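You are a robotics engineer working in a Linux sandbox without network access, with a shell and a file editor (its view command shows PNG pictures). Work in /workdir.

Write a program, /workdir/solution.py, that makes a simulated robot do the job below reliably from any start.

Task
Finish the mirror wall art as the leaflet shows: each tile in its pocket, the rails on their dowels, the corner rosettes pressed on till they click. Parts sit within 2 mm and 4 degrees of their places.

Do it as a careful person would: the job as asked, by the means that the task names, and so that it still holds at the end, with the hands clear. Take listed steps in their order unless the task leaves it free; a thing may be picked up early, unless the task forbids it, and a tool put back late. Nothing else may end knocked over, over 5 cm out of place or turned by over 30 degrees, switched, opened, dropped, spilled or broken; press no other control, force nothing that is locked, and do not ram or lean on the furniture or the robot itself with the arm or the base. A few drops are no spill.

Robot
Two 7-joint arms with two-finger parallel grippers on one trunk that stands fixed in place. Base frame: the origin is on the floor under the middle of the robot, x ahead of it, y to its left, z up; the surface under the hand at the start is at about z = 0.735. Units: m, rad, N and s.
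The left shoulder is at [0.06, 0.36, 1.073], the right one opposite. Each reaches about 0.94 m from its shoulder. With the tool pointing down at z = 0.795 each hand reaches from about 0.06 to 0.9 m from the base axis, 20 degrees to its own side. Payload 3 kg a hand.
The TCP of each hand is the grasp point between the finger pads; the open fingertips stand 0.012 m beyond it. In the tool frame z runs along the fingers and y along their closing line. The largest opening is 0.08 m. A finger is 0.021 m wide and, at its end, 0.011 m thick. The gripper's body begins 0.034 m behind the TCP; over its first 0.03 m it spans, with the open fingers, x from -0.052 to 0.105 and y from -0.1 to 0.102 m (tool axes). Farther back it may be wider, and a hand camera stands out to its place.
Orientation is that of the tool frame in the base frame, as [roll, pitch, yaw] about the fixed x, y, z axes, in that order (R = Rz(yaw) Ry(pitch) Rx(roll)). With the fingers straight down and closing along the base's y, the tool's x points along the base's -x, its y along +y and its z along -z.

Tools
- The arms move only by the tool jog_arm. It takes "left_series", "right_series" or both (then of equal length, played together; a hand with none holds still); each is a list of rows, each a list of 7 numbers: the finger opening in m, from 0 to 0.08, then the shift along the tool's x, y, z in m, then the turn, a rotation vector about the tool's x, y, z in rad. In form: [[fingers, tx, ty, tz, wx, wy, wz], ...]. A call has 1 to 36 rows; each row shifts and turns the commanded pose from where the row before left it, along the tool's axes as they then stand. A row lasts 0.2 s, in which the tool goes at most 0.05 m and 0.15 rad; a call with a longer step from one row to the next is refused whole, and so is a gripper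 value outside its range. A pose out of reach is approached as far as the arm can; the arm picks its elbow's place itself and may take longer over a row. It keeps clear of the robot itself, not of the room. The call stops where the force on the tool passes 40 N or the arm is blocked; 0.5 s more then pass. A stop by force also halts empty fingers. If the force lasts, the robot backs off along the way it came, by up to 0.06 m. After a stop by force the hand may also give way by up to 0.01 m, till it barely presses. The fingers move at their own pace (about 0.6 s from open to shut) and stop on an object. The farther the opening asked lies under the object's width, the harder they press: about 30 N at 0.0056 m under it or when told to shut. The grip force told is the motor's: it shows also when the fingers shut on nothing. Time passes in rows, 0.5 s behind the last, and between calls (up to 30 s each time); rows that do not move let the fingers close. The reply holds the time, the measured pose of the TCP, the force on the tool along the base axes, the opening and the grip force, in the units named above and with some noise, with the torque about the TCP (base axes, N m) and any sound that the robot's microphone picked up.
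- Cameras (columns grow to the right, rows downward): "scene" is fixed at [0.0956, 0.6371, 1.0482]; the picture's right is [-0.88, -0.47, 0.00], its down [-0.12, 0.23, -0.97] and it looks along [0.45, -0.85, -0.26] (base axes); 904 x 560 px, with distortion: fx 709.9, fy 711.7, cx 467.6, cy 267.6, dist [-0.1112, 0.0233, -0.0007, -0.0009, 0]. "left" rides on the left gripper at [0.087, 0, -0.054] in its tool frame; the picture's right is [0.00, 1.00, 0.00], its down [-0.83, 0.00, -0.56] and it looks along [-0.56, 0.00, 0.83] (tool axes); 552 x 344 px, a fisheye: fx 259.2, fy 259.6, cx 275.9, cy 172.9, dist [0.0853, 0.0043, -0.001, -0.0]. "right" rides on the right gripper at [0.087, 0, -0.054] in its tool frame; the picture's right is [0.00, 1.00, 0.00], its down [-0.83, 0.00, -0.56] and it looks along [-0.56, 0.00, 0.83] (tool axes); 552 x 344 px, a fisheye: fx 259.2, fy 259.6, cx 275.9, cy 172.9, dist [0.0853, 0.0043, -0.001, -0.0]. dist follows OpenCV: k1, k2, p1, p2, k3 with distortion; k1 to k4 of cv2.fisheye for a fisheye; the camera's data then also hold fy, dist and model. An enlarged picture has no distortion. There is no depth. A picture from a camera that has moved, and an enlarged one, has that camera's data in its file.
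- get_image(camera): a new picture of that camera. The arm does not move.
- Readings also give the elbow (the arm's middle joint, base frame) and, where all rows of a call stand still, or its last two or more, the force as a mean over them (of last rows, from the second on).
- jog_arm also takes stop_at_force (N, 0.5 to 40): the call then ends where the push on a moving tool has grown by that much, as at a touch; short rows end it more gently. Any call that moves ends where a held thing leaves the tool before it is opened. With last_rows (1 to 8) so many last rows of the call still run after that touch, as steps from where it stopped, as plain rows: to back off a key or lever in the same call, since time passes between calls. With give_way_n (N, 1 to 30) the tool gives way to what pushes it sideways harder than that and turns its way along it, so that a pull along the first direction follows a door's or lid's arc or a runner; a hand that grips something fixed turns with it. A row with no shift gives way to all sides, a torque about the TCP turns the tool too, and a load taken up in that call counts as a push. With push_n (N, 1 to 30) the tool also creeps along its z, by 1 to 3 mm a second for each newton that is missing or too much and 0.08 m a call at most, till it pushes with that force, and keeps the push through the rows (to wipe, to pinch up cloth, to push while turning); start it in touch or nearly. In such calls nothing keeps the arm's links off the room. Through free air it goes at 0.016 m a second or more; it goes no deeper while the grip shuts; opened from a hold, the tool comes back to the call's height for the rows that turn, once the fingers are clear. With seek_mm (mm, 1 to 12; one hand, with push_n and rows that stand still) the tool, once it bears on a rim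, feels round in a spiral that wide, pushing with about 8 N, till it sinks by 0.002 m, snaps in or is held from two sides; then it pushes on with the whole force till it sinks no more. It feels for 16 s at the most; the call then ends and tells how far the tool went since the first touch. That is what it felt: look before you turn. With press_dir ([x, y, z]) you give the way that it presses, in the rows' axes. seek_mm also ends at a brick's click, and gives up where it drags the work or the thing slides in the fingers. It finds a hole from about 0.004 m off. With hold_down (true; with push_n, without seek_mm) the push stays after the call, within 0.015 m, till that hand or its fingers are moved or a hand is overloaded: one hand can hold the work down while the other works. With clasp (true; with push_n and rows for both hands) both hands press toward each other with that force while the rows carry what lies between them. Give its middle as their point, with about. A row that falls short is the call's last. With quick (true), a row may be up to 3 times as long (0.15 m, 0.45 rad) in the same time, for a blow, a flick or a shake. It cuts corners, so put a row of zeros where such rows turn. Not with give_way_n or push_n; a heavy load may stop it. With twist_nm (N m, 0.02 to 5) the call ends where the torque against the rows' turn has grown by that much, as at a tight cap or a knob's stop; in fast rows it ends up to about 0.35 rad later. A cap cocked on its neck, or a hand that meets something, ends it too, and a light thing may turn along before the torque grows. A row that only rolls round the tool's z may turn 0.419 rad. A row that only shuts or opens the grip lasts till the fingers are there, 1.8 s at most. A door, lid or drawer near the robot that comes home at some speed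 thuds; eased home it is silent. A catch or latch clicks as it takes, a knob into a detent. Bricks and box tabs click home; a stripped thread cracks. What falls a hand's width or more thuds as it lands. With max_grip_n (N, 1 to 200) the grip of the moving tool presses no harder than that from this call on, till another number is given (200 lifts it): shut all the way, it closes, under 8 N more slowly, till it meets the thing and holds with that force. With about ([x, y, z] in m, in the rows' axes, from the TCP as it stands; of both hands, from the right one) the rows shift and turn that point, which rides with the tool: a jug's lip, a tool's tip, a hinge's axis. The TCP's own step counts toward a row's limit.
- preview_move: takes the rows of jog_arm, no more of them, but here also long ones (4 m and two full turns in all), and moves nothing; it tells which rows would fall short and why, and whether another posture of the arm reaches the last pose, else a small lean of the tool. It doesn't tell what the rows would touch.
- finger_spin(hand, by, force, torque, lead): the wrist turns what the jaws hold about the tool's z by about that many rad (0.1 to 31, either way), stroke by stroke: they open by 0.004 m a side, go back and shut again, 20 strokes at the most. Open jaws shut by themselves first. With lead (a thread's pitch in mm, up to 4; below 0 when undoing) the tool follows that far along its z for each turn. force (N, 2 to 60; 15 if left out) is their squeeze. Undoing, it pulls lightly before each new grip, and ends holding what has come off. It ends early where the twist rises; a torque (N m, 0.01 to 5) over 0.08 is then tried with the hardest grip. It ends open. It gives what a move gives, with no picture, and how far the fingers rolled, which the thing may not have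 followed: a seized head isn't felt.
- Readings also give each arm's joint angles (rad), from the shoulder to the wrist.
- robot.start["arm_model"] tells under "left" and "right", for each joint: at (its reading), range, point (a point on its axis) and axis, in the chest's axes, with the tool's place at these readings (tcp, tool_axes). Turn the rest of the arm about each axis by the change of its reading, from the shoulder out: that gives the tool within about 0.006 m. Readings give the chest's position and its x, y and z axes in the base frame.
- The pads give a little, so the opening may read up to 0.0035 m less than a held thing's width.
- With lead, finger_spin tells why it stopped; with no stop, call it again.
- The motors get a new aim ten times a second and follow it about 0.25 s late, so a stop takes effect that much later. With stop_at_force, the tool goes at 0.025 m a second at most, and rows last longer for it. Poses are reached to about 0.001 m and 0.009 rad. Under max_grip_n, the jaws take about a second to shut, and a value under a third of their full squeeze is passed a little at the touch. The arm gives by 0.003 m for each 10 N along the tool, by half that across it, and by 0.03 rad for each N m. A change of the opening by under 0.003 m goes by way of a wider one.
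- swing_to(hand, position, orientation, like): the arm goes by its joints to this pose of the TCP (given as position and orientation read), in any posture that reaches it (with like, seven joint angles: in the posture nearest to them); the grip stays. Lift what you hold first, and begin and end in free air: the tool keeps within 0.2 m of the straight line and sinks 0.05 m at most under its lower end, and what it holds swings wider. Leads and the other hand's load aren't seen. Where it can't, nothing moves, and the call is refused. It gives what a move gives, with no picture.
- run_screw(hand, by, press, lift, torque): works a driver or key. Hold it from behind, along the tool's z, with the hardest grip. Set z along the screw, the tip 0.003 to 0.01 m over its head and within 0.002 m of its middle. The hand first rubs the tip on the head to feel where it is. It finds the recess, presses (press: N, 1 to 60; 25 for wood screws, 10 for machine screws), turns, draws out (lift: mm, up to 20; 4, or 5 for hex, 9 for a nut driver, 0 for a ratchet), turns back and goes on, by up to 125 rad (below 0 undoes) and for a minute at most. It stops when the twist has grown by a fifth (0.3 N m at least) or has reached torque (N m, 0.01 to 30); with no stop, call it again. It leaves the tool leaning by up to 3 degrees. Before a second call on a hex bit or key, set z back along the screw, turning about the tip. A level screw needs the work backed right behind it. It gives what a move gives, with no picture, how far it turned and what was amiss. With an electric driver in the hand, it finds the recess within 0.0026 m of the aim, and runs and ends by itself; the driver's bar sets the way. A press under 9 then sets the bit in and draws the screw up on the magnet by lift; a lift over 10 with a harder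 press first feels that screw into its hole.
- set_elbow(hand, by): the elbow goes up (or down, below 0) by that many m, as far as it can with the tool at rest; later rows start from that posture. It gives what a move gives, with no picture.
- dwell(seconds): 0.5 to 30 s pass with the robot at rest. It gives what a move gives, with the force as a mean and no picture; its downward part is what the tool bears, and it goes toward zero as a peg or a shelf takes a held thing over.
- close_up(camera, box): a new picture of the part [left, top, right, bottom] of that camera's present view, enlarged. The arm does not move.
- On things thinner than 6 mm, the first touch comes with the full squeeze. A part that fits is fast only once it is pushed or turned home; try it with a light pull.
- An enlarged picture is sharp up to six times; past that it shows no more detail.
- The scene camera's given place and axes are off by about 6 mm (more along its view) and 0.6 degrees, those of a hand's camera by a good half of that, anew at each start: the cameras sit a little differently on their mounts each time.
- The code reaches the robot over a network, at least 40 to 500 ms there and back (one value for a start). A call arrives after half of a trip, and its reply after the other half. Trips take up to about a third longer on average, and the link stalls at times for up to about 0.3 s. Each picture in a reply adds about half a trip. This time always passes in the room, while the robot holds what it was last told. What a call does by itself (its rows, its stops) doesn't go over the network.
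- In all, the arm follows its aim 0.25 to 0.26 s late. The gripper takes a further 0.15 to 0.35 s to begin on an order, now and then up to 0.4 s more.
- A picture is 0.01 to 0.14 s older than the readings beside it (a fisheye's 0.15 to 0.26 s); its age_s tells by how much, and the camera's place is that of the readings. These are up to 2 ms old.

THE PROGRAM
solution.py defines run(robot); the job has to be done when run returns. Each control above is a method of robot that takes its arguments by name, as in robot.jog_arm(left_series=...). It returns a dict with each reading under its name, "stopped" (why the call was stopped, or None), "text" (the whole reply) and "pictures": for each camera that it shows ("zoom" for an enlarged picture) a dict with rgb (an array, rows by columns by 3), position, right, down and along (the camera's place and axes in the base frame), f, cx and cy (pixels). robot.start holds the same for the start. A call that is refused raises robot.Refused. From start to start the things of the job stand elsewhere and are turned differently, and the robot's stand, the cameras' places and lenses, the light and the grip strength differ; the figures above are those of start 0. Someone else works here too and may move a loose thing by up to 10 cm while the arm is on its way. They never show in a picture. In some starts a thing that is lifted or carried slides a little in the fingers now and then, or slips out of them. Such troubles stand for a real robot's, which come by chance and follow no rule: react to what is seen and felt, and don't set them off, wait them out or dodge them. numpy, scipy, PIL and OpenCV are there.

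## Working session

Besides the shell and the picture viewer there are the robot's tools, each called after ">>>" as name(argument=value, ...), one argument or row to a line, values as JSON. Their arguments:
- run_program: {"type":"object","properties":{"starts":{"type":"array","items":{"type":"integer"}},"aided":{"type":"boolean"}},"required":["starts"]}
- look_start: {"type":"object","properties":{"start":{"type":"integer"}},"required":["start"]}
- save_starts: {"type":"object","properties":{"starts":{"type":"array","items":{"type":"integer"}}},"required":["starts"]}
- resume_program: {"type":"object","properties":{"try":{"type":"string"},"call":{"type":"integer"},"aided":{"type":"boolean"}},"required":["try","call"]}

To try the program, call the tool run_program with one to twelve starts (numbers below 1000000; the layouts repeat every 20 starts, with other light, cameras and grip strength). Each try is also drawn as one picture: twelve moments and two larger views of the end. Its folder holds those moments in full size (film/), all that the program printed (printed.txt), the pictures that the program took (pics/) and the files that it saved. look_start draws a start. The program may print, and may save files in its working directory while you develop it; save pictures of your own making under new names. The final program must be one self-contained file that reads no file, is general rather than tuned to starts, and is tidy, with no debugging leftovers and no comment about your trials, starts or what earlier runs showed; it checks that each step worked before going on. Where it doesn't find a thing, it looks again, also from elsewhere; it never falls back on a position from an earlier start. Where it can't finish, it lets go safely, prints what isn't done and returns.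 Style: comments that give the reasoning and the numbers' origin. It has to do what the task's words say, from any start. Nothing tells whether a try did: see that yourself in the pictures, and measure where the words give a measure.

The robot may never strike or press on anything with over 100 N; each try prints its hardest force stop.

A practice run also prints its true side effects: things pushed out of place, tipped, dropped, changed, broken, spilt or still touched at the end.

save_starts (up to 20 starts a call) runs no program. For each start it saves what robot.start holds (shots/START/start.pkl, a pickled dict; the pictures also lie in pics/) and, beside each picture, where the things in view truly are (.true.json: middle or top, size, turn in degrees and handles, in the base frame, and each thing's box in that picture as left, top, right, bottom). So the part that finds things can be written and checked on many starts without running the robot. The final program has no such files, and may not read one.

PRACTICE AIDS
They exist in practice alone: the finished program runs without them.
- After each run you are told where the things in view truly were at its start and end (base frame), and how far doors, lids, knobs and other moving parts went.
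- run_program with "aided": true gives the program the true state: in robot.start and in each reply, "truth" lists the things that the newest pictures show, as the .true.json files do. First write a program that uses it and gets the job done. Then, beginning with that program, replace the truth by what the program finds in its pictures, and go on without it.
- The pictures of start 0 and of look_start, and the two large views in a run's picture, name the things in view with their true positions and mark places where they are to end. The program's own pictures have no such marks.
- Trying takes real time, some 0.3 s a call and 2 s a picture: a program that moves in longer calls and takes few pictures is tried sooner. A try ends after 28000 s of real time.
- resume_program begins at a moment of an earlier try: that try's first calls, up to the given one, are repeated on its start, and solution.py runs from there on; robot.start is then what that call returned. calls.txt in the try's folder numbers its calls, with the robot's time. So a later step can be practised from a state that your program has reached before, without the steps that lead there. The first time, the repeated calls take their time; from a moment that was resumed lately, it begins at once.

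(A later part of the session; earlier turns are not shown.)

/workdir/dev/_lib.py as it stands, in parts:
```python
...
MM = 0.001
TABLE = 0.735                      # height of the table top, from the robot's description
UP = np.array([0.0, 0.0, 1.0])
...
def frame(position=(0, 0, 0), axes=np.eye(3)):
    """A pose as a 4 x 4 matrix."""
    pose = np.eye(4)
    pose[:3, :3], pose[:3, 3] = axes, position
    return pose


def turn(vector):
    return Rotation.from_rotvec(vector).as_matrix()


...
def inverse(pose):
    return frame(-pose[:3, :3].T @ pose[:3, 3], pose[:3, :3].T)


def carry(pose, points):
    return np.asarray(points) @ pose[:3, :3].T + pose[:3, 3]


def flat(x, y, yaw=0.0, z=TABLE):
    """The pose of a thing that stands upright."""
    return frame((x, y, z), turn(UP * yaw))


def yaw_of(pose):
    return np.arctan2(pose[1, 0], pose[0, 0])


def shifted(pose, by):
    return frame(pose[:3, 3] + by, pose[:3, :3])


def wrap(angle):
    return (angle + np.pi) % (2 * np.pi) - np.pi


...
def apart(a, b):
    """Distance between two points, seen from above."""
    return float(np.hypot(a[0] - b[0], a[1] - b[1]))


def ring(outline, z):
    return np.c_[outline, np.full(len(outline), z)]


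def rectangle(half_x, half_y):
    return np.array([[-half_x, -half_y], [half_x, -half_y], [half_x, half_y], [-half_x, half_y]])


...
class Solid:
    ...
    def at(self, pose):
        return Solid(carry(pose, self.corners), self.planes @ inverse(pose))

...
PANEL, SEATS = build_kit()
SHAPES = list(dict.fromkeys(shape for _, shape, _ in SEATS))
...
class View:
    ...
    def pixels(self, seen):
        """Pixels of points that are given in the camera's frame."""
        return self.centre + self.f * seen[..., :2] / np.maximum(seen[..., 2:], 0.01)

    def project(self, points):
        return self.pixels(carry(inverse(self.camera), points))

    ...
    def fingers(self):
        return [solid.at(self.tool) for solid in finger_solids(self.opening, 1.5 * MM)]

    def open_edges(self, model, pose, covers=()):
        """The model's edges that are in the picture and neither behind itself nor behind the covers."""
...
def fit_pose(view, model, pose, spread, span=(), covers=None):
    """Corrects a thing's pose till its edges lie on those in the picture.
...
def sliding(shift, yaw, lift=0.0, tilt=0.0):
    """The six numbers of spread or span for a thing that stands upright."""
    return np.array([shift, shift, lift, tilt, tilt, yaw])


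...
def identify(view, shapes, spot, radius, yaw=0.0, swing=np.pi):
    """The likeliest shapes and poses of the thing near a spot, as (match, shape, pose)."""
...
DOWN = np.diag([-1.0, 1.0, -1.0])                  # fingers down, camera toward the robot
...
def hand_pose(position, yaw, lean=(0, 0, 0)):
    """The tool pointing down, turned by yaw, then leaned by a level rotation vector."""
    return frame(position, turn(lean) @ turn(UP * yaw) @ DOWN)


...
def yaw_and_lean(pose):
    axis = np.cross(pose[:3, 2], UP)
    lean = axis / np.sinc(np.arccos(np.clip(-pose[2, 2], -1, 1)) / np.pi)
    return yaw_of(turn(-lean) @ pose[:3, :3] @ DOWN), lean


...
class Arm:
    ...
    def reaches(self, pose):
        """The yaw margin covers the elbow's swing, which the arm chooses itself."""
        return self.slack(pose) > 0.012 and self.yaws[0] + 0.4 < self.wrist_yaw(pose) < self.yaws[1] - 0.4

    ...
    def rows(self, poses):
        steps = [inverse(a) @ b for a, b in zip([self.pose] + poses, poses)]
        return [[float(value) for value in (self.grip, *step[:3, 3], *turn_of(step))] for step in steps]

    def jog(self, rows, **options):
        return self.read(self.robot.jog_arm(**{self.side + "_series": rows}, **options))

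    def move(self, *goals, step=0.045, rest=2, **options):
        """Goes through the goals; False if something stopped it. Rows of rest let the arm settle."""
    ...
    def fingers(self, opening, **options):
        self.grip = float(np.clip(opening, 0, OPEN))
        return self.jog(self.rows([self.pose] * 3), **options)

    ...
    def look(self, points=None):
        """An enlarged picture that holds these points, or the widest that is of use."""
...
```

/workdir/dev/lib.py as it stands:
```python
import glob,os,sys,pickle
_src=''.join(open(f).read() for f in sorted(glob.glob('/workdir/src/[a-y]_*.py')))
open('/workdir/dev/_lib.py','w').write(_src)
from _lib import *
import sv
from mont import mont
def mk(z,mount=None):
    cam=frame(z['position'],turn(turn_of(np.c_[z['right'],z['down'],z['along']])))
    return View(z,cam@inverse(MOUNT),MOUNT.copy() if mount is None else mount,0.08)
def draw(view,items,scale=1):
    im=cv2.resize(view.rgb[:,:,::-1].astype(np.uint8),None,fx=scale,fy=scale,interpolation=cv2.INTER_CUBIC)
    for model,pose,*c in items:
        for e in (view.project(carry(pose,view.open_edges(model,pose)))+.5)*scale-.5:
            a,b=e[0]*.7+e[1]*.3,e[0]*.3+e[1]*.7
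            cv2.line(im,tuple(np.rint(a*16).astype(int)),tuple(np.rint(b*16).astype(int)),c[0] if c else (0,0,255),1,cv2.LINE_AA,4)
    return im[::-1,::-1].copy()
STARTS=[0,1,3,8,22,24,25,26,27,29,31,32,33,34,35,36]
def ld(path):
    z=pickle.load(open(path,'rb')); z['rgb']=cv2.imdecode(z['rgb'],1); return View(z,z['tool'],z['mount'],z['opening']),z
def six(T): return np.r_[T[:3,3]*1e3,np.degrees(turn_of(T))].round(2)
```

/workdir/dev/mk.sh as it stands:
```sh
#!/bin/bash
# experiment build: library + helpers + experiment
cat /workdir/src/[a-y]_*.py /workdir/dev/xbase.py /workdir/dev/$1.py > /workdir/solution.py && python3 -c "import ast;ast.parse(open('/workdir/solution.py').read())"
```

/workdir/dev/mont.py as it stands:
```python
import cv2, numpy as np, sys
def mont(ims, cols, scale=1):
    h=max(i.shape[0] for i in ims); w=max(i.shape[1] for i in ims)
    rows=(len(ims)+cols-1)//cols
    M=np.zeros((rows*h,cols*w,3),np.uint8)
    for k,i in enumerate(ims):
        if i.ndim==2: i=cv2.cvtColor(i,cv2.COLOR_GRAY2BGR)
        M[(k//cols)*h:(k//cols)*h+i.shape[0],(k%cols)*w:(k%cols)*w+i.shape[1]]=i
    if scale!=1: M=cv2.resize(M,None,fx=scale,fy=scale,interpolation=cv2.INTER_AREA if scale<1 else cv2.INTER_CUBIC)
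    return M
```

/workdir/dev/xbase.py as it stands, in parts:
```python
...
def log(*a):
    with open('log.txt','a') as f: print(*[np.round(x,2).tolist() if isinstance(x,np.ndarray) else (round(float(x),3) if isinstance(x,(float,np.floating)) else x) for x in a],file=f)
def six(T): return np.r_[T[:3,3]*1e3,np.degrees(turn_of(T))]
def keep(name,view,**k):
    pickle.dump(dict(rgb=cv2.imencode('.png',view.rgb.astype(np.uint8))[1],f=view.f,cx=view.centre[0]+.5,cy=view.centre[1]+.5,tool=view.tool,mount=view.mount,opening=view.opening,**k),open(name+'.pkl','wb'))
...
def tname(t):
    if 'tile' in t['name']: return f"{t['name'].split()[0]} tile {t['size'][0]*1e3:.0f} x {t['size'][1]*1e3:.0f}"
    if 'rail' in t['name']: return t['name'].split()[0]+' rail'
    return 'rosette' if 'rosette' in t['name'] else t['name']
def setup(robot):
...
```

```bash
cd /workdir
cat > dev/x3.py <<'E'

def fine(R,goal,held,tag):
    """goal: pose of the part"""
    hist=[]
    for i in range(10):
        now=R.pose@held; e=goal[:3,3]-now[:3,3]; dy=wrap(yaw_of(goal)-yaw_of(now))
        hist.append(np.r_[e*1e3,np.degrees(dy),np.degrees(yaw_and_lean(R.pose)[1][:2])].round(2).tolist())
        if np.hypot(*e[:2])<.2*MM+i*.02*MM and abs(e[2])<.7*MM and abs(dy)<.006: break
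        lever=now[:3,3]-R.position
        rot=UP*dy*(abs(dy)>.005); sh=e*[0,0,abs(e[2])>.6*MM]
        lean=np.cross(lever,e*[1,1,0])/(lever@lever)
        if np.hypot(*e[:2])>.62*MM or np.linalg.norm(lean+yaw_and_lean(R.pose)[1])>.04: sh=sh+e*[1,1,0]*.8
        else: rot=rot+lean
        R.jog(R.rows([frame(R.position+sh,turn(rot)@R.pose[:3,:3])]*2))
    log('  fine',tag,len(hist),hist)
def run(robot):
    L,R,T,P=setup(robot)
    R.mount=shifted(R.mount,[0,0,P[2,3]-TABLE]); P[2,3]=TABLE
    R.move(hand_pose([P[0,3],P[1,3],.86],0)); placed=[]
    for k,(step,sh,seat) in enumerate(SEATS[:10]):
        t=[t for t in T if tname(t)==sh.name][0]; c=np.array(t['centre'])
        if apart(c,R.shoulder)>.74 or c[0]>P[0,3]+.15 or len(placed)>=5: continue
        R.grip=0.06
        R.move(hand_pose([c[0],c[1],.825],0)); v=R.look(c+ring(rectangle(.045,.045),0))
        m,s2,pose=identify(v,SHAPES[:10],c,.012)[0]; log(sh.name,'|',s2.name,m,'truth',t,six(pose))
        if s2 is not sh: continue
        keep(f'a{k}',v,pose=pose,k=k,truth=t)
        opts=[pose@hand_pose([0,0,.0188],y) for y in (0,np.pi)]
        opts=[g for g in opts if R.reaches(g) and R.reaches(P@seat@inverse(pose)@g) and abs(yaw_and_lean(P@seat@inverse(pose)@g)[0]-1.76)<.5] or [g for g in opts if R.reaches(g) and R.reaches(P@seat@inverse(pose)@g)]
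        if not opts: log('no option'); continue
        g=opts[0]; R.grip=sh.width+.012
        def shot(tag,pose,**kw):
            v=R.look(carry(pose,ring(rectangle(.05,.045),0.007))); keep(f'{tag}{k}',v,pose=pose,k=k,**kw)
            a,ma=fit_pose(v,sh,pose,sliding(.002,.02,.0002),sliding(.003,0),covers=[])
            log(' ',tag,ma,six(inverse(pose)@a)); return v,a,ma
        R.move(shifted(g,UP*.06),shifted(g,UP*.03),rest=3); v,a,ma=shot('b',pose)
        if ma<.5: continue
        R.move(g,stop_at_force=5,rest=2); log(' down',R.stopped,six(inverse(g)@R.pose)); shot('c',pose)
        R.fingers(0); log(' grip',R.opening*1e3,R.reply['right_grip_force'],R.force,six(inverse(g)@R.pose))
        v,a,ma=shot('d',pose); held=inverse(v.tool)@a
        R.move(shifted(R.pose,UP*.07),rest=3); shot('e',R.pose@held)
        goal=P@seat@inverse(held)
        R.move(shifted(goal,UP*.055),shifted(goal,UP*.012),rest=3)
        v,a,ma=shot('f',R.pose@held,P=P,placed=list(placed))
        cov=v.fingers()+[x.at(a) for x in sh.solids]+[x.at(P@SEATS[j][2]) for j in placed for x in SEATS[j][1].solids]
        P,mp=fit_pose(v,PANEL,P,sliding(.001,.005,.0001),sliding(.002,0),covers=cov); log('  panel',mp,six(P))
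        held=inverse(v.tool)@a; goal=P@seat
        R.move(shifted(goal@inverse(held),UP*.007),step=.005)
        for n,off in enumerate([(0,0),(.7,0),(-.7,0),(0,.7),(0,-.7),(1.4,0),(-1.4,0),(.7,.7),(-.7,.7),(.7,-.7),(-.7,-.7)]):
            fine(R,goal@flat(off[0]*MM,off[1]*MM,0,.0068),held,off)
            R.move(shifted(R.pose,-UP*.004),step=.0006,stop_at_force=2.5,rest=0); e=six(inverse(goal)@R.pose@held); log('  peck',R.stopped and R.stopped[:30],e,R.force,np.array(R.reply['right_wrist_torque']))
            if e[2]<4: break
            R.move(shifted(R.pose,UP*.002))
        R.move(shifted(R.pose,-UP*(e[2]*MM+.001)),step=.001,stop_at_force=8,rest=0); log('  in',R.stopped and R.stopped[:30],six(inverse(goal)@R.pose@held),R.force)
        shot('g',R.pose@held,P=P,placed=list(placed))
        R.fingers(sh.width+.004); R.move(shifted(R.pose,UP*.03),rest=3); placed.append(k); shot('h',goal,P=P,placed=list(placed)); R.move(shifted(R.pose,UP*.03))
E
dev/mk.sh x3
```

```text
(no output)
```

>>> run_program(
  starts=[22,25],
  aided=true,
)

```text
start 22: the program ran to its end; ended at 212 s after 138 calls; force stops 0; side effects: none; picture: runs/014_start22/film.png
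truly, at the start (base frame, m): painted art panel middle [0.52, -0.246, 0.745], turned -91.0 degrees; gold mirror tile middle [0.56, 0.038, 0.742], turned 77.0 degrees; black mirror tile middle [0.526, 0.158, 0.742], turned -17.0 degrees; silver mirror tile middle [0.743, 0.126, 0.742], turned 119.0 degrees; silver mirror tile middle [0.409, 0.055, 0.742], turned 97.0 degrees; gold mirror tile middle [0.415, 0.238, 0.742], turned -152.0 degrees; silver mirror tile middle [0.473, 0.059, 0.742], turned -129.0 degrees; black mirror tile middle [0.709, -0.053, 0.742], turned 150.0 degrees; black mirror tile middle [0.39, 0.152, 0.742], turned 126.0 degrees; silver mirror tile middle [0.732, 0.06, 0.742], turned -153.0 degrees; gold mirror tile middle [0.45, -0.041, 0.742], turned -28.0 degrees; long frame rail middle [0.532, -0.424, 0.746], turned 0.0 degrees; long frame rail middle [0.567, -0.473, 0.746], turned -5.0 degrees; short frame rail middle [0.546, -0.556, 0.746], turned 0.0 degrees; short frame rail middle [0.539, -0.612, 0.746], turned 8.0 degrees; corner rosette middle [0.639, 0.024, 0.754], turned 89.0 degrees
truly, at the end (base frame, m): painted art panel middle [0.52, -0.246, 0.745], turned -91.0 degrees; gold mirror tile middle [0.56, 0.038, 0.742], turned 77.0 degrees; black mirror tile middle [0.556, -0.203, 0.758], turned -79.0 degrees; silver mirror tile middle [0.743, 0.126, 0.742], turned 119.0 degrees; silver mirror tile middle [0.409, 0.055, 0.742], turned 97.0 degrees; gold mirror tile middle [0.515, -0.218, 0.758], turned -79.0 degrees; silver mirror tile middle [0.525, -0.273, 0.758], turned -79.0 degrees; black mirror tile middle [0.709, -0.053, 0.742], turned 150.0 degrees; black mirror tile middle [0.476, -0.237, 0.758], turned -79.0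 degrees; silver mirror tile middle [0.732, 0.06, 0.742], turned -153.0 degrees; gold mirror tile middle [0.491, -0.322, 0.758], turned -79.0 degrees; long frame rail middle [0.532, -0.424, 0.746], turned 0.0 degrees; long frame rail middle [0.567, -0.473, 0.746], turned -5.0 degrees; short frame rail middle [0.546, -0.556, 0.746], turned 0.0 degrees; short frame rail middle [0.539, -0.612, 0.746], turned 8.0 degrees; corner rosette middle [0.639, 0.024, 0.754], turned 89.0 degrees

start 25: the program ran to its end; ended at 230 s after 135 calls; force stops 0; side effects: none; picture: runs/014_start25/film.png
truly, at the start (base frame, m): painted art panel middle [0.525, -0.23, 0.745], turned -90.0 degrees; gold mirror tile middle [0.656, 0.037, 0.742], turned -180.0 degrees; black mirror tile middle [0.605, 0.192, 0.742], turned -70.0 degrees; silver mirror tile middle [0.409, -0.031, 0.742], turned 23.0 degrees; silver mirror tile middle [0.421, 0.202, 0.742], turned -11.0 degrees; gold mirror tile middle [0.545, -0.018, 0.742], turned 108.0 degrees; silver mirror tile middle [0.562, 0.123, 0.742], turned 74.0 degrees; black mirror tile middle [0.428, 0.054, 0.742], turned 96.0 degrees; black mirror tile middle [0.377, -0.158, 0.742], turned 100.0 degrees; silver mirror tile middle [0.485, 0.051, 0.742], turned 82.0 degrees; gold mirror tile middle [0.714, 0.102, 0.742], turned -5.0 degrees; long frame rail middle [0.509, -0.421, 0.746], turned 3.0 degrees; long frame rail middle [0.595, -0.467, 0.746], turned -1.0 degrees; short frame rail middle [0.572, -0.512, 0.746], turned 5.0 degrees; short frame rail middle [0.505, -0.562, 0.746], turned 5.0 degrees; corner rosette middle [0.704, -0.172, 0.754], turned 40.0 degrees
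truly, at the end (base frame, m): painted art panel middle [0.525, -0.23, 0.745], turned -90.0 degrees; gold mirror tile middle [0.656, 0.037, 0.742], turned -180.0 degrees; black mirror tile middle [0.605, 0.192, 0.742], turned -70.0 degrees; silver mirror tile middle [0.568, -0.233, 0.758], turned -78.0 degrees; silver mirror tile middle [0.422, 0.137, 0.742], turned -15.0 degrees; gold mirror tile middle [0.545, -0.018, 0.742], turned 108.0 degrees; silver mirror tile middle [0.531, -0.256, 0.758], turned -78.0 degrees; black mirror tile middle [0.54, -0.298, 0.758], turned -78.0 degrees; black mirror tile middle [0.377, -0.158, 0.742], turned 100.0 degrees; silver mirror tile middle [0.489, -0.268, 0.76], turned -78.0 degrees; gold mirror tile middle [0.714, 0.102, 0.742], turned -5.0 degrees; long frame rail middle [0.509, -0.421, 0.746], turned 3.0 degrees; long frame rail middle [0.595, -0.467, 0.746], turned -1.0 degrees; short frame rail middle [0.572, -0.512, 0.746], turned 5.0 degrees; short frame rail middle [0.505, -0.562, 0.746], turned 5.0 degrees; corner rosette middle [0.704, -0.172, 0.754], turned 40.0 degrees
```

```bash
cd /workdir; cut -c1-330 runs/014_start22/log.txt; echo; cut -c1-330 runs/014_start25/log.txt
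```

```text
cal 0.941 588.3
cal 0.942 528.3
cal 0.88 346.2
cal 0.934 421.6
res 0.14 [520.38, -246.0, 735.42, -0.0, -0.0, -91.05]
silver tile 53 x 30 | silver tile 53 x 30 0.768 truth {'name': 'silver mirror tile', 'centre': [0.409, 0.055, 0.742], 'size': [0.053, 0.03, 0.014], 'yaw': 97.0, 'tilt': 0, 'foot_top_z': [0.735, 0.749]} [409.78, 54.46, 734.66, -0.0, -0.0, 97.18]
no option
gold tile 60 x 30 | gold tile 60 x 30 0.731 truth {'name': 'gold mirror tile', 'centre': [0.415, 0.238, 0.742], 'size': [0.06, 0.03, 0.014], 'yaw': -152.0, 'tilt': 0, 'foot_top_z': [0.735, 0.749]} [413.97, 236.96, 734.35, -0.0, 0.0, -151.45]
  b 0.793 [-0.41, -0.25, -0.03, -0.0, -0.0, -0.02]
 down None [0.83, -0.53, 0.75, -0.09, -0.11, 0.1]
  c 0.789 [-0.09, -0.65, 0.52, -0.0, -0.0, -0.12]
 grip 28.5 40.1 [0.08, -0.17, -0.04] [0.78, -0.45, 0.55, -0.09, 0.11, -0.36]
  d 0.801 [-0.23, 0.58, 0.52, -0.0, 0.0, 0.2]
  e 0.725 [0.13, -0.26, 0.24, -0.0, 0.0, -0.03]
  f 0.654 [1.12, -0.49, -0.5, 0.0, 0.0, 0.04]
  panel 0.842 [520.29, -245.85, 734.77, 0.0, -0.0, -91.05]
  fine (0, 0) 5 [[0.93, -1.34, 0.11, -0.04, 0.38, 0.17], [0.33, -0.54, 0.01, -0.04, 0.38, 0.17], [0.33, -0.54, 0.01, -0.04, 0.38, 0.17], [-0.17, 0.26, 0.21, -0.04, 0.38, 0.17], [0.03, 0.07, 0.11, -0.1, 0.95, 0.81]]
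  peck stopped in row 7 (right hand): [-0.15, -0.11, 2.49, -0.51, 0.98, -0.01] [0.4, -0.9, -1.1] [0.0, -0.03, -0.04]
  in None [-0.04, 0.07, 1.09, -0.28, 0.7, 0.1] [-0.1, -1.0, 4.1]
  g 0.674 [-0.41, -0.06, -0.26, 0.0, -0.0, -0.55]
  h 0.74 [-1.02, -0.05, 0.13, -0.0, -0.0, 0.1]
silver tile 50 x 30 | silver tile 50 x 30 0.764 truth {'name': 'silver mirror tile', 'centre': [0.473, 0.059, 0.742], 'size': [0.05, 0.03, 0.014], 'yaw': -129.0, 'tilt': 0, 'foot_top_z': [0.735, 0.749]} [475.67, 60.83, 734.73, -0.0, -0.0, -128.9]
  b 0.738 [-0.0, -0.81, 0.19, 0.0, -0.0, -0.21]
 down None [-0.06, -0.12, -0.17, -0.21, 0.17, 0.18]
  c 0.686 [-0.06, -0.95, 0.12, 0.0, -0.0, 0.01]
 grip 28.5 40.0 [0.18, -0.11, 0.06] [0.06, 0.04, -0.07, -0.21, -0.11, -0.22]
  d 0.623 [-0.73, -1.13, 0.03, 0.0, 0.0, -0.29]
  e 0.552 [0.32, -0.21, 0.03, 0.0, 0.0, 0.07]
  f 0.728 [-0.27, 0.37, 0.06, -0.0, 0.0, 0.62]
  panel 0.878 [520.21, -245.81, 734.64, 0.0, -0.0, -91.01]
  fine (0, 0) 10 [[-0.35, 0.44, -0.52, 0.11, 0.26, -0.16], [0.07, 0.22, -1.56, -0.36, 1.53, 1.1], [0.06, 0.32, 0.64, 0.16, 1.54, 1.09], [0.16, 0.42, -0.56, 0.16, 1.54, 1.09], [-0.84, -0.48, -0.26, 0.16, 1.54, 1.09], [-0.14, 0.42, -0.16, 0.16, 1.54, 1.09], [-0.04, 0.42, -0.16, 0.16, 1.54, 1.09], [0.76, -0.18, -0.16, 0.16, 1.54, 1
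  peck None [-0.68, -0.44, 1.96, -0.68, 1.54, -0.15] [0.2, 0.0, 0.3] [-0.03, -0.01, 0.0]
  in None [-0.09, -0.48, 0.05, -0.8, 1.31, -0.15] [-0.9, 0.6, 2.5]
  g 0.837 [0.63, -0.12, 0.23, 0.0, 0.0, 0.07]
  h 0.78 [0.45, -0.49, 0.01, -0.0, -0.0, -0.19]
gold tile 47 x 20 | gold tile 47 x 20 0.78 truth {'name': 'gold mirror tile', 'centre': [0.56, 0.038, 0.742], 'size': [0.047, 0.02, 0.014], 'yaw': 77.0, 'tilt': 0, 'foot_top_z': [0.735, 0.749]} [559.77, 37.13, 734.96, 0.0, 0.0, 77.03]
no option
black tile 40 x 20 | black tile 40 x 20 0.698 truth {'name': 'black mirror tile', 'centre': [0.526, 0.158, 0.742], 'size': [0.04, 0.02, 0.014], 'yaw': -17.0, 'tilt': 0, 'foot_top_z': [0.735, 0.749]} [527.67, 156.98, 734.79, 0.0, 0.0, -17.14]
  b 0.712 [-1.1, 0.08, -0.1, 0.0, -0.0, -0.34]
 down None [-0.8, 0.02, 0.49, 0.09, -0.0, -0.23]
  c 0.702 [-2.69, 0.12, -0.06, 0.0, 0.0, 0.59]
 grip 18.7 39.9 [0.09, 0.12, 0.17] [-0.83, -0.08, 0.39, 0.21, 0.0, 0.28]
  d 0.695 [-1.55, -0.4, 0.12, -0.0, 0.0, -0.09]
  e 0.74 [-1.66, -0.34, 0.18, 0.0, 0.0, -0.12]
  f 0.764 [-0.11, -0.25, 0.0, 0.0, -0.0, 0.07]
  panel 0.792 [520.4, -245.88, 734.66, 0.0, -0.0, -91.13]
  fine (0, 0) 3 [[1.24, -0.88, -0.01, 0.17, -0.32, -0.44], [0.94, 1.12, -0.31, 0.17, -0.32, -0.44], [0.04, 0.12, -0.31, 0.17, -0.32, -0.44]]
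  peck None [-0.12, 0.9, 1.91, 0.05, -0.34, -0.17] [0.0, -0.3, 0.2] [0.0, 0.02, -0.03]
  in None [-0.15, 0.89, -0.09, 0.05, -0.22, -0.06] [-0.3, -1.2, 2.4]
  g 0.736 [0.11, -0.58, -0.08, 0.0, -0.0, 0.83]
  h 0.756 [0.16, 0.36, 0.1, 0.0, 0.0, 0.5]
black tile 55 x 24 | black tile 55 x 24 0.638 truth {'name': 'black mirror tile', 'centre': [0.39, 0.152, 0.742], 'size': [0.055, 0.024, 0.014], 'yaw': 126.0, 'tilt': 0, 'foot_top_z': [0.735, 0.749]} [388.41, 152.98, 735.11, -0.0, 0.0, 125.77]
  b 0.73 [0.69, -0.1, 0.05, 0.0, -0.0, -0.18]
 down None [-0.01, 1.85, 0.01, 0.09, -0.17, -0.03]
  c 0.78 [-0.14, 0.1, -0.2, -0.0, 0.0, -0.21]
 grip 22.8 40.6 [0.03, 0.05, 0.86] [0.05, 1.77, -0.39, 0.21, -0.17, -0.03]
  d 0.718 [-0.05, 2.15, -0.02, -0.0, 0.0, -0.16]
  e 0.719 [1.12, 0.34, 0.03, 0.0, -0.0, -0.05]
  f 0.716 [1.54, 0.08, 0.1, 0.0, -0.0, 0.52]
  panel 0.833 [520.31, -245.93, 734.52, 0.0, 0.0, -91.03]
  fine (0, 0) 5 [[-1.02, -0.27, -0.77, 0.21, -0.34, 0.26], [-0.56, -0.37, 0.13, 0.09, -0.32, 0.15], [-0.52, -0.27, 0.33, 0.21, -0.34, 0.26], [0.29, 0.33, 0.8, 0.1, -0.93, 1.55], [-0.17, 0.1, 0.12, 0.15, -0.26, 0.74]]
  peck None [0.05, 0.26, 2.68, -0.66, 0.15, -0.21] [-0.3, -0.4, -0.5] [-0.01, -0.01, 0.0]
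  in None [0.03, 0.48, 0.78, -0.66, 0.04, -0.21] [-1.3, -1.5, 3.1]
  g 0.692 [-0.75, -0.19, -0.09, 0.0, 0.0, 0.14]
  h 0.699 [0.28, 0.55, 0.15, -0.0, 0.0, -0.03]
gold tile 58 x 24 | gold tile 58 x 24 0.758 truth {'name': 'gold mirror tile', 'centre': [0.45, -0.041, 0.742], 'size': [0.058, 0.024, 0.014], 'yaw': -28.0, 'tilt': 0, 'foot_top_z': [0.735, 0.749]} [452.23, -42.76, 734.63, 0.0, 0.0, -27.69]
  b 0.905 [-1.14, -0.21, 0.15, 0.0, -0.0, 0.14]
 down None [0.84, 0.17, 0.33, 0.09, 0.11, 0.04]
  c 0.901 [-1.38, -0.13, 0.24, 0.0, -0.0, 0.05]
 grip 22.7 40.3 [0.01, -0.08, -0.13] [0.93, 0.12, 0.33, -0.32, 0.0, -0.02]
  d 0.783 [-1.62, -0.53, 0.31, 0.0, -0.0, 0.05]
  e 0.749 [-1.1, -0.36, 0.12, -0.0, -0.0, 0.17]
  f 0.743 [-0.85, -0.4, 0.1, 0.0, 0.0, 0.29]
  panel 0.663 [520.27, -245.85, 734.88, 0.0, 0.0, -91.05]
  fine (0, 0) 5 [[0.49, -1.6, 0.22, 0.15, 0.21, 0.42], [-0.31, -0.7, 0.52, 0.15, 0.21, 0.42], [0.69, -0.1, 1.32, 0.15, 0.21, 0.42], [0.49, -0.3, 0.12, 0.15, 0.21, 0.42], [0.18, -0.0, 0.39, 0.21, -0.72, -1.16]]
  peck stopped in row 7 (right hand): [-0.14, 0.86, 3.91, 1.21, -0.99, -0.14] [-0.4, -0.3, -0.3] [0.0, 0.0, -0.02]
  in stopped in row 5 (right hand): [-0.9, 0.25, 0.12, 1.1, -0.87, -0.15] [-2.0, 1.9, 0.3]
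  g 0.771 [0.89, -0.4, 0.37, 0.0, -0.0, 0.03]
  h 0.764 [0.05, -0.01, -0.11, 0.0, -0.0, -0.11]

cal 0.914 591.9
cal 0.925 518.8
cal 0.878 345.6
cal 0.915 430.5
res 0.164 [524.87, -229.71, 735.14, -0.0, -0.0, -90.17]
silver tile 53 x 30 | silver tile 53 x 30 0.832 truth {'name': 'silver mirror tile', 'centre': [0.421, 0.202, 0.742], 'size': [0.053, 0.03, 0.014], 'yaw': -11.0, 'tilt': 0, 'foot_top_z': [0.735, 0.749]} [421.17, 201.4, 734.92, 0.0, 0.0, -11.25]
  b 0.035 [-2.82, 0.28, 0.02, 0.0, -0.0, 0.31]
gold tile 60 x 30 | gold tile 60 x 30 0.814 truth {'name': 'gold mirror tile', 'centre': [0.545, -0.018, 0.742], 'size': [0.06, 0.03, 0.014], 'yaw': 108.0, 'tilt': 0, 'foot_top_z': [0.735, 0.749]} [544.72, -16.27, 734.78, 0.0, -0.0, 108.04]
no option
silver tile 50 x 30 | silver tile 50 x 30 0.802 truth {'name': 'silver mirror tile', 'centre': [0.562, 0.123, 0.742], 'size': [0.05, 0.03, 0.014], 'yaw': 74.0, 'tilt': 0, 'foot_top_z': [0.735, 0.749]} [560.92, 120.22, 734.65, -0.0, 0.0, 73.57]
  b 0.803 [0.39, 0.19, 0.18, 0.0, 0.0, 0.07]
 down None [0.89, -0.24, -0.85, 0.02, -0.0, -0.03]
  c 0.773 [0.14, 0.3, 0.33, 0.0, 0.0, 0.07]
 grip 28.9 34.0 [-0.07, 0.06, -0.19] [0.89, -0.24, -0.75, 0.02, -0.0, -0.03]
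  d 0.627 [-0.41, 2.03, 0.07, 0.0, -0.0, -0.52]
  e 0.691 [0.87, -1.73, 0.23, 0.0, 0.0, -0.15]
  f 0.684 [0.97, -2.34, 0.1, -0.0, 0.0, 0.03]
  panel 0.815 [524.95, -229.71, 734.73, 0.0, 0.0, -90.14]
  fine (0, 0) 3 [[-0.45, -0.65, -0.03, -0.03, 0.19, -0.34], [-0.43, -0.65, -0.03, -0.03, 0.18, -0.29], [0.17, 0.05, -0.03, -0.03, 0.18, -0.29]]
  peck None [0.37, 0.06, 2.13, 0.31, 0.11, 0.03] [-0.4, -0.7, 0.1] [0.01, -0.01, 0.01]
  in None [0.34, 0.37, -0.17, 0.31, 0.11, 0.03] [-0.1, -0.7, 2.0]
  g 0.757 [-0.27, -0.24, 0.36, 0.0, -0.0, -0.14]
  h 0.73 [-0.05, 0.17, 0.16, 0.0, 0.0, -0.18]
black tile 61 x 30 | black tile 61 x 30 0.628 truth {'name': 'black mirror tile', 'centre': [0.428, 0.054, 0.742], 'size': [0.061, 0.03, 0.014], 'yaw': 96.0, 'tilt': 0, 'foot_top_z': [0.735, 0.749]} [428.57, 56.6, 734.96, 0.0, 0.0, 95.85]
  b 0.748 [-0.26, 1.08, 0.1, -0.0, 0.0, 0.09]
 down None [-2.05, -0.54, 0.96, -0.32, -0.0, 0.14]
  c 0.685 [0.16, 0.84, 0.11, 0.0, 0.0, 0.13]
 grip 28.7 34.0 [0.21, -0.18, 0.28] [-1.96, -0.43, 0.86, 0.09, 0.4, 0.08]
  d 0.694 [-0.81, 0.13, 0.12, -0.0, 0.0, -0.64]
  e 0.73 [0.69, -0.03, -0.32, -0.0, 0.0, -0.2]
  f 0.734 [1.53, -0.3, -0.05, -0.0, -0.0, 0.19]
  panel 0.839 [525.24, -229.92, 734.74, 0.0, -0.0, -90.15]
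  fine (0, 0) 8 [[0.18, 0.65, -0.18, 0.17, 0.09, 0.11], [0.08, -0.65, -0.08, 0.17, 0.09, 0.11], [0.08, 0.75, -0.98, 0.17, 0.09, 0.11], [-0.26, -0.35, 0.42, 0.17, 0.12, -0.01], [0.66, -0.29, 0.25, 0.16, -1.03, 0.99], [0.46, -0.01, -0.06, 0.16, -0.97, 1.0], [-0.44, 0.22, -0.06, 0.17, -0.77, -0.26], [-0.01, -0.12, 0.22, 0.28, 0.01,
  peck None [0.08, 0.4, 3.17, -0.69, -0.28, -0.16] [0.7, -0.8, 0.1] [-0.05, -0.01, 0.02]
  in None [-0.03, 0.53, 0.18, -0.63, -0.17, -0.16] [-0.2, -0.9, 2.2]
  g 0.648 [-0.79, -0.0, 0.07, -0.0, -0.0, 0.09]
  h 0.672 [-0.48, 1.59, 0.03, 0.0, -0.0, -0.29]
gold tile 47 x 20 | gold tile 47 x 20 0.729 truth {'name': 'gold mirror tile', 'centre': [0.656, 0.037, 0.742], 'size': [0.047, 0.02, 0.014], 'yaw': -180.0, 'tilt': 0, 'foot_top_z': [0.735, 0.749]} [656.41, 36.78, 735.03, -0.0, -0.0, -179.81]
  b 0.855 [0.08, 0.01, 0.03, -0.0, -0.0, 0.09]
 down stopped in row 1 (right hand): the force on the tool changed by as much as was asked; the commanded pose now lies on the row's line, as far along as the tool got [-0.48, -0.18, -9.07, 0.09, 0.11, -0.19]
  c 0.865 [-0.32, 0.13, 0.05, -0.0, -0.0, 0.04]
 grip 0.0 26.8 [-0.21, 0.08, 0.21] [-0.28, -0.18, -8.57, 0.09, 0.11, -0.19]
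  d 0.625 [-0.08, -0.05, 0.12, -0.0, -0.0, -0.03]
  e 0.156 [-2.09, 1.07, 0.01, -0.0, -0.0, -0.81]
  f 0.33 [2.51, 0.68, 0.09, -0.0, -0.0, 0.23]
  panel 0.824 [524.46, -229.66, 734.68, 0.0, 0.0, -90.2]
  fine (0, 0) 2 [[-0.83, 0.97, -0.55, -0.06, -0.24, -0.26], [0.17, -0.03, -0.45, -0.06, -0.24, -0.26]]
  peck None [0.56, -0.09, 2.45, 0.19, -0.05, 0.06] [0.1, -0.2, 0.9] [0.04, 0.0, 0.01]
  in None [0.83, -0.25, -1.25, 0.19, -0.05, 0.06] [-0.1, -0.3, -0.1]
  g 0.414 [2.76, -0.46, 0.06, -0.0, 0.0, -0.05]
  h 0.439 [2.96, -2.98, -0.1, -0.0, -0.0, 0.24]
silver tile 57 x 20 | silver tile 57 x 20 0.661 truth {'name': 'silver mirror tile', 'centre': [0.409, -0.031, 0.742], 'size': [0.057, 0.02, 0.014], 'yaw': 23.0, 'tilt': 0, 'foot_top_z': [0.735, 0.749]} [408.61, -31.67, 734.53, -0.0, 0.0, 22.42]
  b 0.714 [-1.08, 0.15, 0.07, -0.0, -0.0, -0.12]
 down None [-0.85, 0.98, 0.53, 0.21, 0.0, 0.02]
  c 0.774 [-1.4, 0.36, 0.21, -0.0, -0.0, -0.05]
 grip 18.9 33.8 [0.03, -0.06, -0.12] [-0.75, 1.02, 0.53, 0.21, 0.0, 0.02]
  d 0.736 [-1.58, -0.91, 0.25, -0.0, -0.0, -0.09]
  e 0.755 [-0.24, 0.09, 0.2, 0.0, 0.0, -0.08]
  f 0.779 [0.04, -0.2, 0.22, -0.0, -0.0, -0.08]
  panel 0.852 [525.13, -229.47, 734.73, 0.0, 0.0, -90.19]
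  fine (0, 0) 1 [[-0.06, -0.17, 0.46, 0.3, 0.21, -0.46]]
  peck None [-0.01, -0.65, 1.94, 0.31, 0.12, -0.3] [-1.1, 0.1, -0.5] [-0.01, 0.0, 0.0]
  in stopped in row 3 (right hand): [0.07, -0.26, -0.16, 0.31, 0.12, -0.3] [-0.8, -0.5, 0.2]
  g 0.779 [-0.29, 0.04, 0.2, 0.0, 0.0, -0.04]
  h 0.807 [-0.14, -0.46, 0.11, -0.0, -0.0, -0.35]
black tile 55 x 24 | black tile 55 x 24 0.694 truth {'name': 'black mirror tile', 'centre': [0.377, -0.158, 0.742], 'size': [0.055, 0.024, 0.014], 'yaw': 100.0, 'tilt': 0, 'foot_top_z': [0.735, 0.749]} [377.25, -156.39, 734.35, 0.0, -0.0, 100.11]
no option
silver tile 45 x 24 | silver tile 45 x 24 0.794 truth {'name': 'silver mirror tile', 'centre': [0.485, 0.051, 0.742], 'size': [0.045, 0.024, 0.014], 'yaw': 82.0, 'tilt': 0, 'foot_top_z': [0.735, 0.749]} [485.14, 47.99, 734.76, 0.0, -0.0, 81.84]
  b 0.876 [0.31, 0.42, 0.33, 0.0, 0.0, 0.1]
 down None [0.66, 0.45, 1.66, -0.21, -0.11, 0.22]
  c 0.83 [0.93, 0.43, 0.09, -0.0, 0.0, 0.4]
 grip 22.6 33.9 [0.06, 0.03, 0.12] [0.66, 0.45, 1.66, -0.21, -0.11, 0.22]
  d 0.829 [1.3, 0.9, 0.24, -0.0, -0.0, 0.39]
  e 0.727 [-0.4, 0.22, 0.15, 0.0, 0.0, -0.06]
  f 0.785 [0.06, -0.36, 0.14, -0.0, 0.0, -0.36]
  panel 0.735 [524.91, -229.83, 734.71, 0.0, 0.0, -90.38]
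  fine (0, 0) 8 [[0.02, -0.28, 0.13, 0.32, 0.19, 0.25], [0.36, 0.34, 0.81, -0.2, -0.55, 0.1], [-0.25, 0.46, -0.28, -0.19, 0.37, -1.25], [-0.48, -0.4, -0.12, -0.19, 2.23, -0.35], [0.12, 0.3, -0.12, -0.19, 2.23, -0.35], [0.12, 0.3, -0.02, -0.19, 2.23, -0.35], [0.12, 0.3, -0.12, -0.19, 2.23, -0.35], [0.12, 0.3, -0.12, -0.19, 2.23, 
  peck stopped in row 6 (right hand): [-0.47, 0.18, 3.92, 0.75, 2.01, 0.18] [0.5, 0.4, 0.8] [0.06, 0.02, 0.0]
  in stopped in row 4 (right hand): [-0.47, 0.18, 3.92, 0.75, 2.01, 0.18] [-0.6, 0.6, 0.7]
  g 0.823 [-0.46, -0.26, 0.35, 0.0, 0.0, -0.39]
  h 0.47 [2.76, 0.83, -0.02, -0.0, 0.0, 0.78]
```

```bash
cd /workdir/dev; cat > an14.py <<'E'
from lib import *
def canon(v,f=620,size=(330,420)):
    # resample to a fixed virtual camera looking at the TCP region
    c=v.pixels(carry(inverse(v.mount),np.array([0,0,.012])))
    s=v.f/f
    M=np.array([[s,0,c[0]-s*size[0]/2],[0,s,c[1]-s*size[1]/2]])
    return cv2.warpAffine(v.rgb.astype(np.uint8),M,size,flags=cv2.INTER_CUBIC|cv2.WARP_INVERSE_MAP)[::-1,::-1,::-1]
rows=[]
for s,k in ((22,5),(22,7),(25,2),(25,3)):
    rows.append(np.hstack([canon(ld(f'../runs/014_start{s}/{t}{k}.pkl')[0]) for t in 'cdefg']))
cv2.imwrite('t.png',np.vstack(rows))
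E
python3 an14.py
```

```text
(no output)
```

View /workdir/dev/t.png

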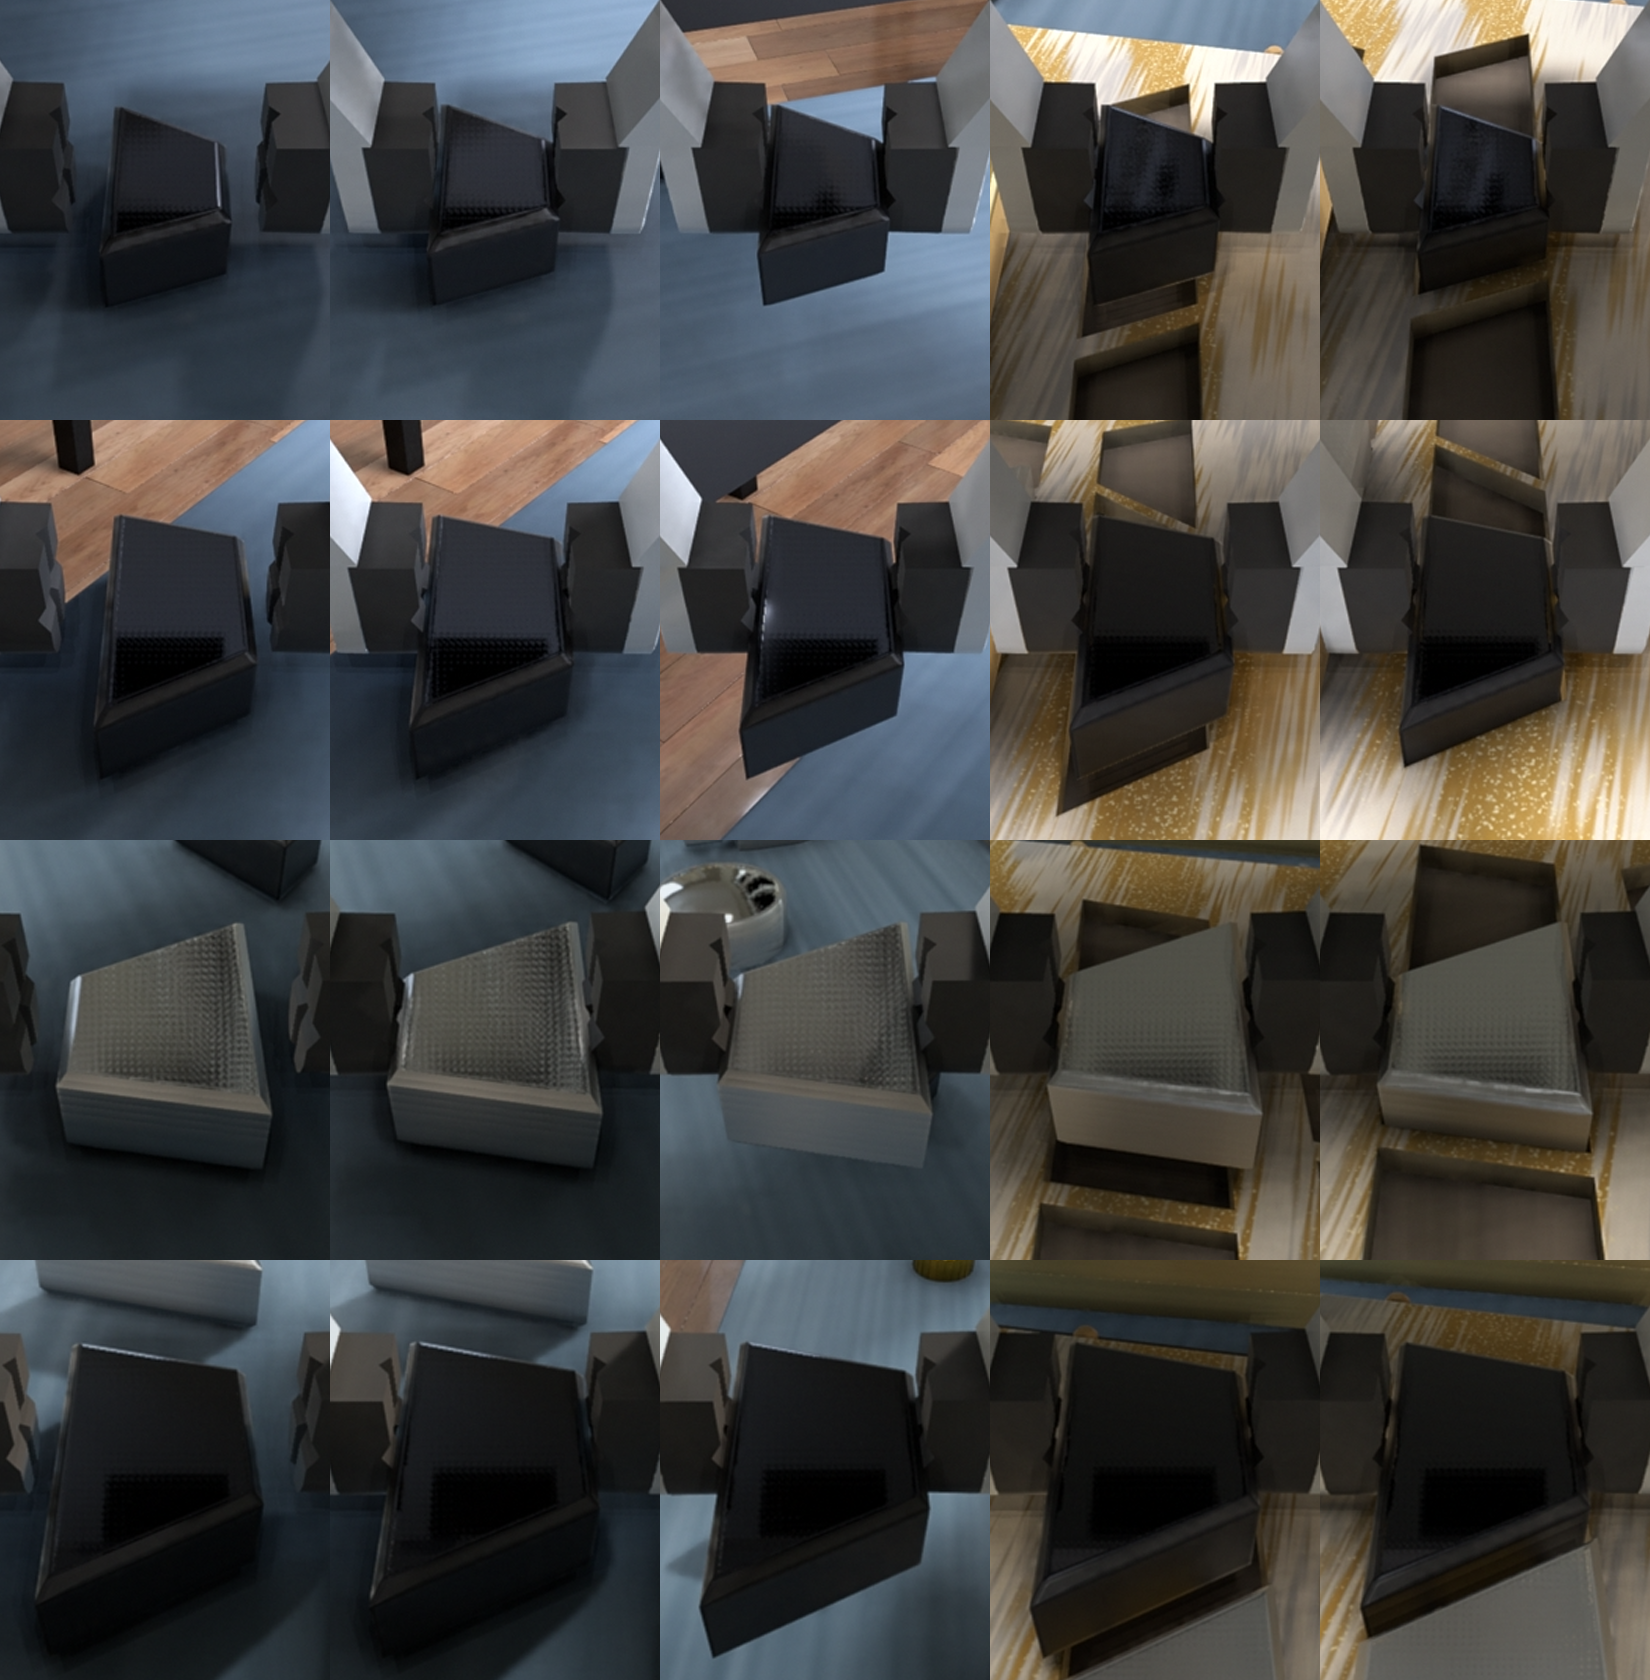

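```bash
cd /workdir/dev; cat > an14b.py <<'E'
from lib import *
def crop(v,items,S=2.2,size=(520,700),f=620):
    c=v.pixels(carry(inverse(v.mount),np.array([0,0,.014])))
    s=v.f/f/S
    M=np.array([[s,0,c[0]-s*size[0]/2],[0,s,c[1]-s*size[1]/2]])
    im=cv2.warpAffine((255*(v.rgb/255)**.6).astype(np.uint8),M,size,flags=cv2.INTER_CUBIC|cv2.WARP_INVERSE_MAP)[:,:,::-1].copy()
    for model,pose,col in items:
        for e in (v.project(carry(pose,v.open_edges(model,pose)))-M[:,2])/s:
            a,b=e[0]*.6+e[1]*.4,e[0]*.4+e[1]*.6
            cv2.line(im,tuple(np.rint(a*16).astype(int)),tuple(np.rint(b*16).astype(int)),col,1,cv2.LINE_AA,4)
    return im[::-1,::-1]
if __name__=='__main__':
    rows=[]
    for s,k in ((22,5),(25,2)):
        r=[]
        for t in 'def':
            v,z=ld(f'../runs/014_start{s}/{t}{k}.pkl'); sh=SEATS[k][1]
            a,m=fit_pose(v,sh,z['pose'],sliding(.002,.02,.0002),sliding(.003,0),covers=[])
            print(s,k,t,v.f,m,six(inverse(v.tool)@a@frame(axes=DOWN))[:3])
            r.append(crop(v,[(sh,a,(0,0,255))]))
        rows.append(np.hstack(r))
    cv2.imwrite('t.png',np.vstack(rows))
E
python3 an14b.py
```

```text
22 5 d 438.0 0.6952721763463635 [-0.6   0.04 18.43]
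22 5 e 442.5 0.7403303610578369 [-2.06 -0.12 18.38]
22 5 f 442.5 0.7639565359596733 [-0.46 -0.12 18.32]
25 2 d 410.6 0.6265065753153023 [-0.52  2.05 19.42]
25 2 e 408.6 0.6907039084053553 [-1.51  0.04 19.25]
25 2 f 408.6 0.6840888302023498 [-1.72  0.07 19.34]
```

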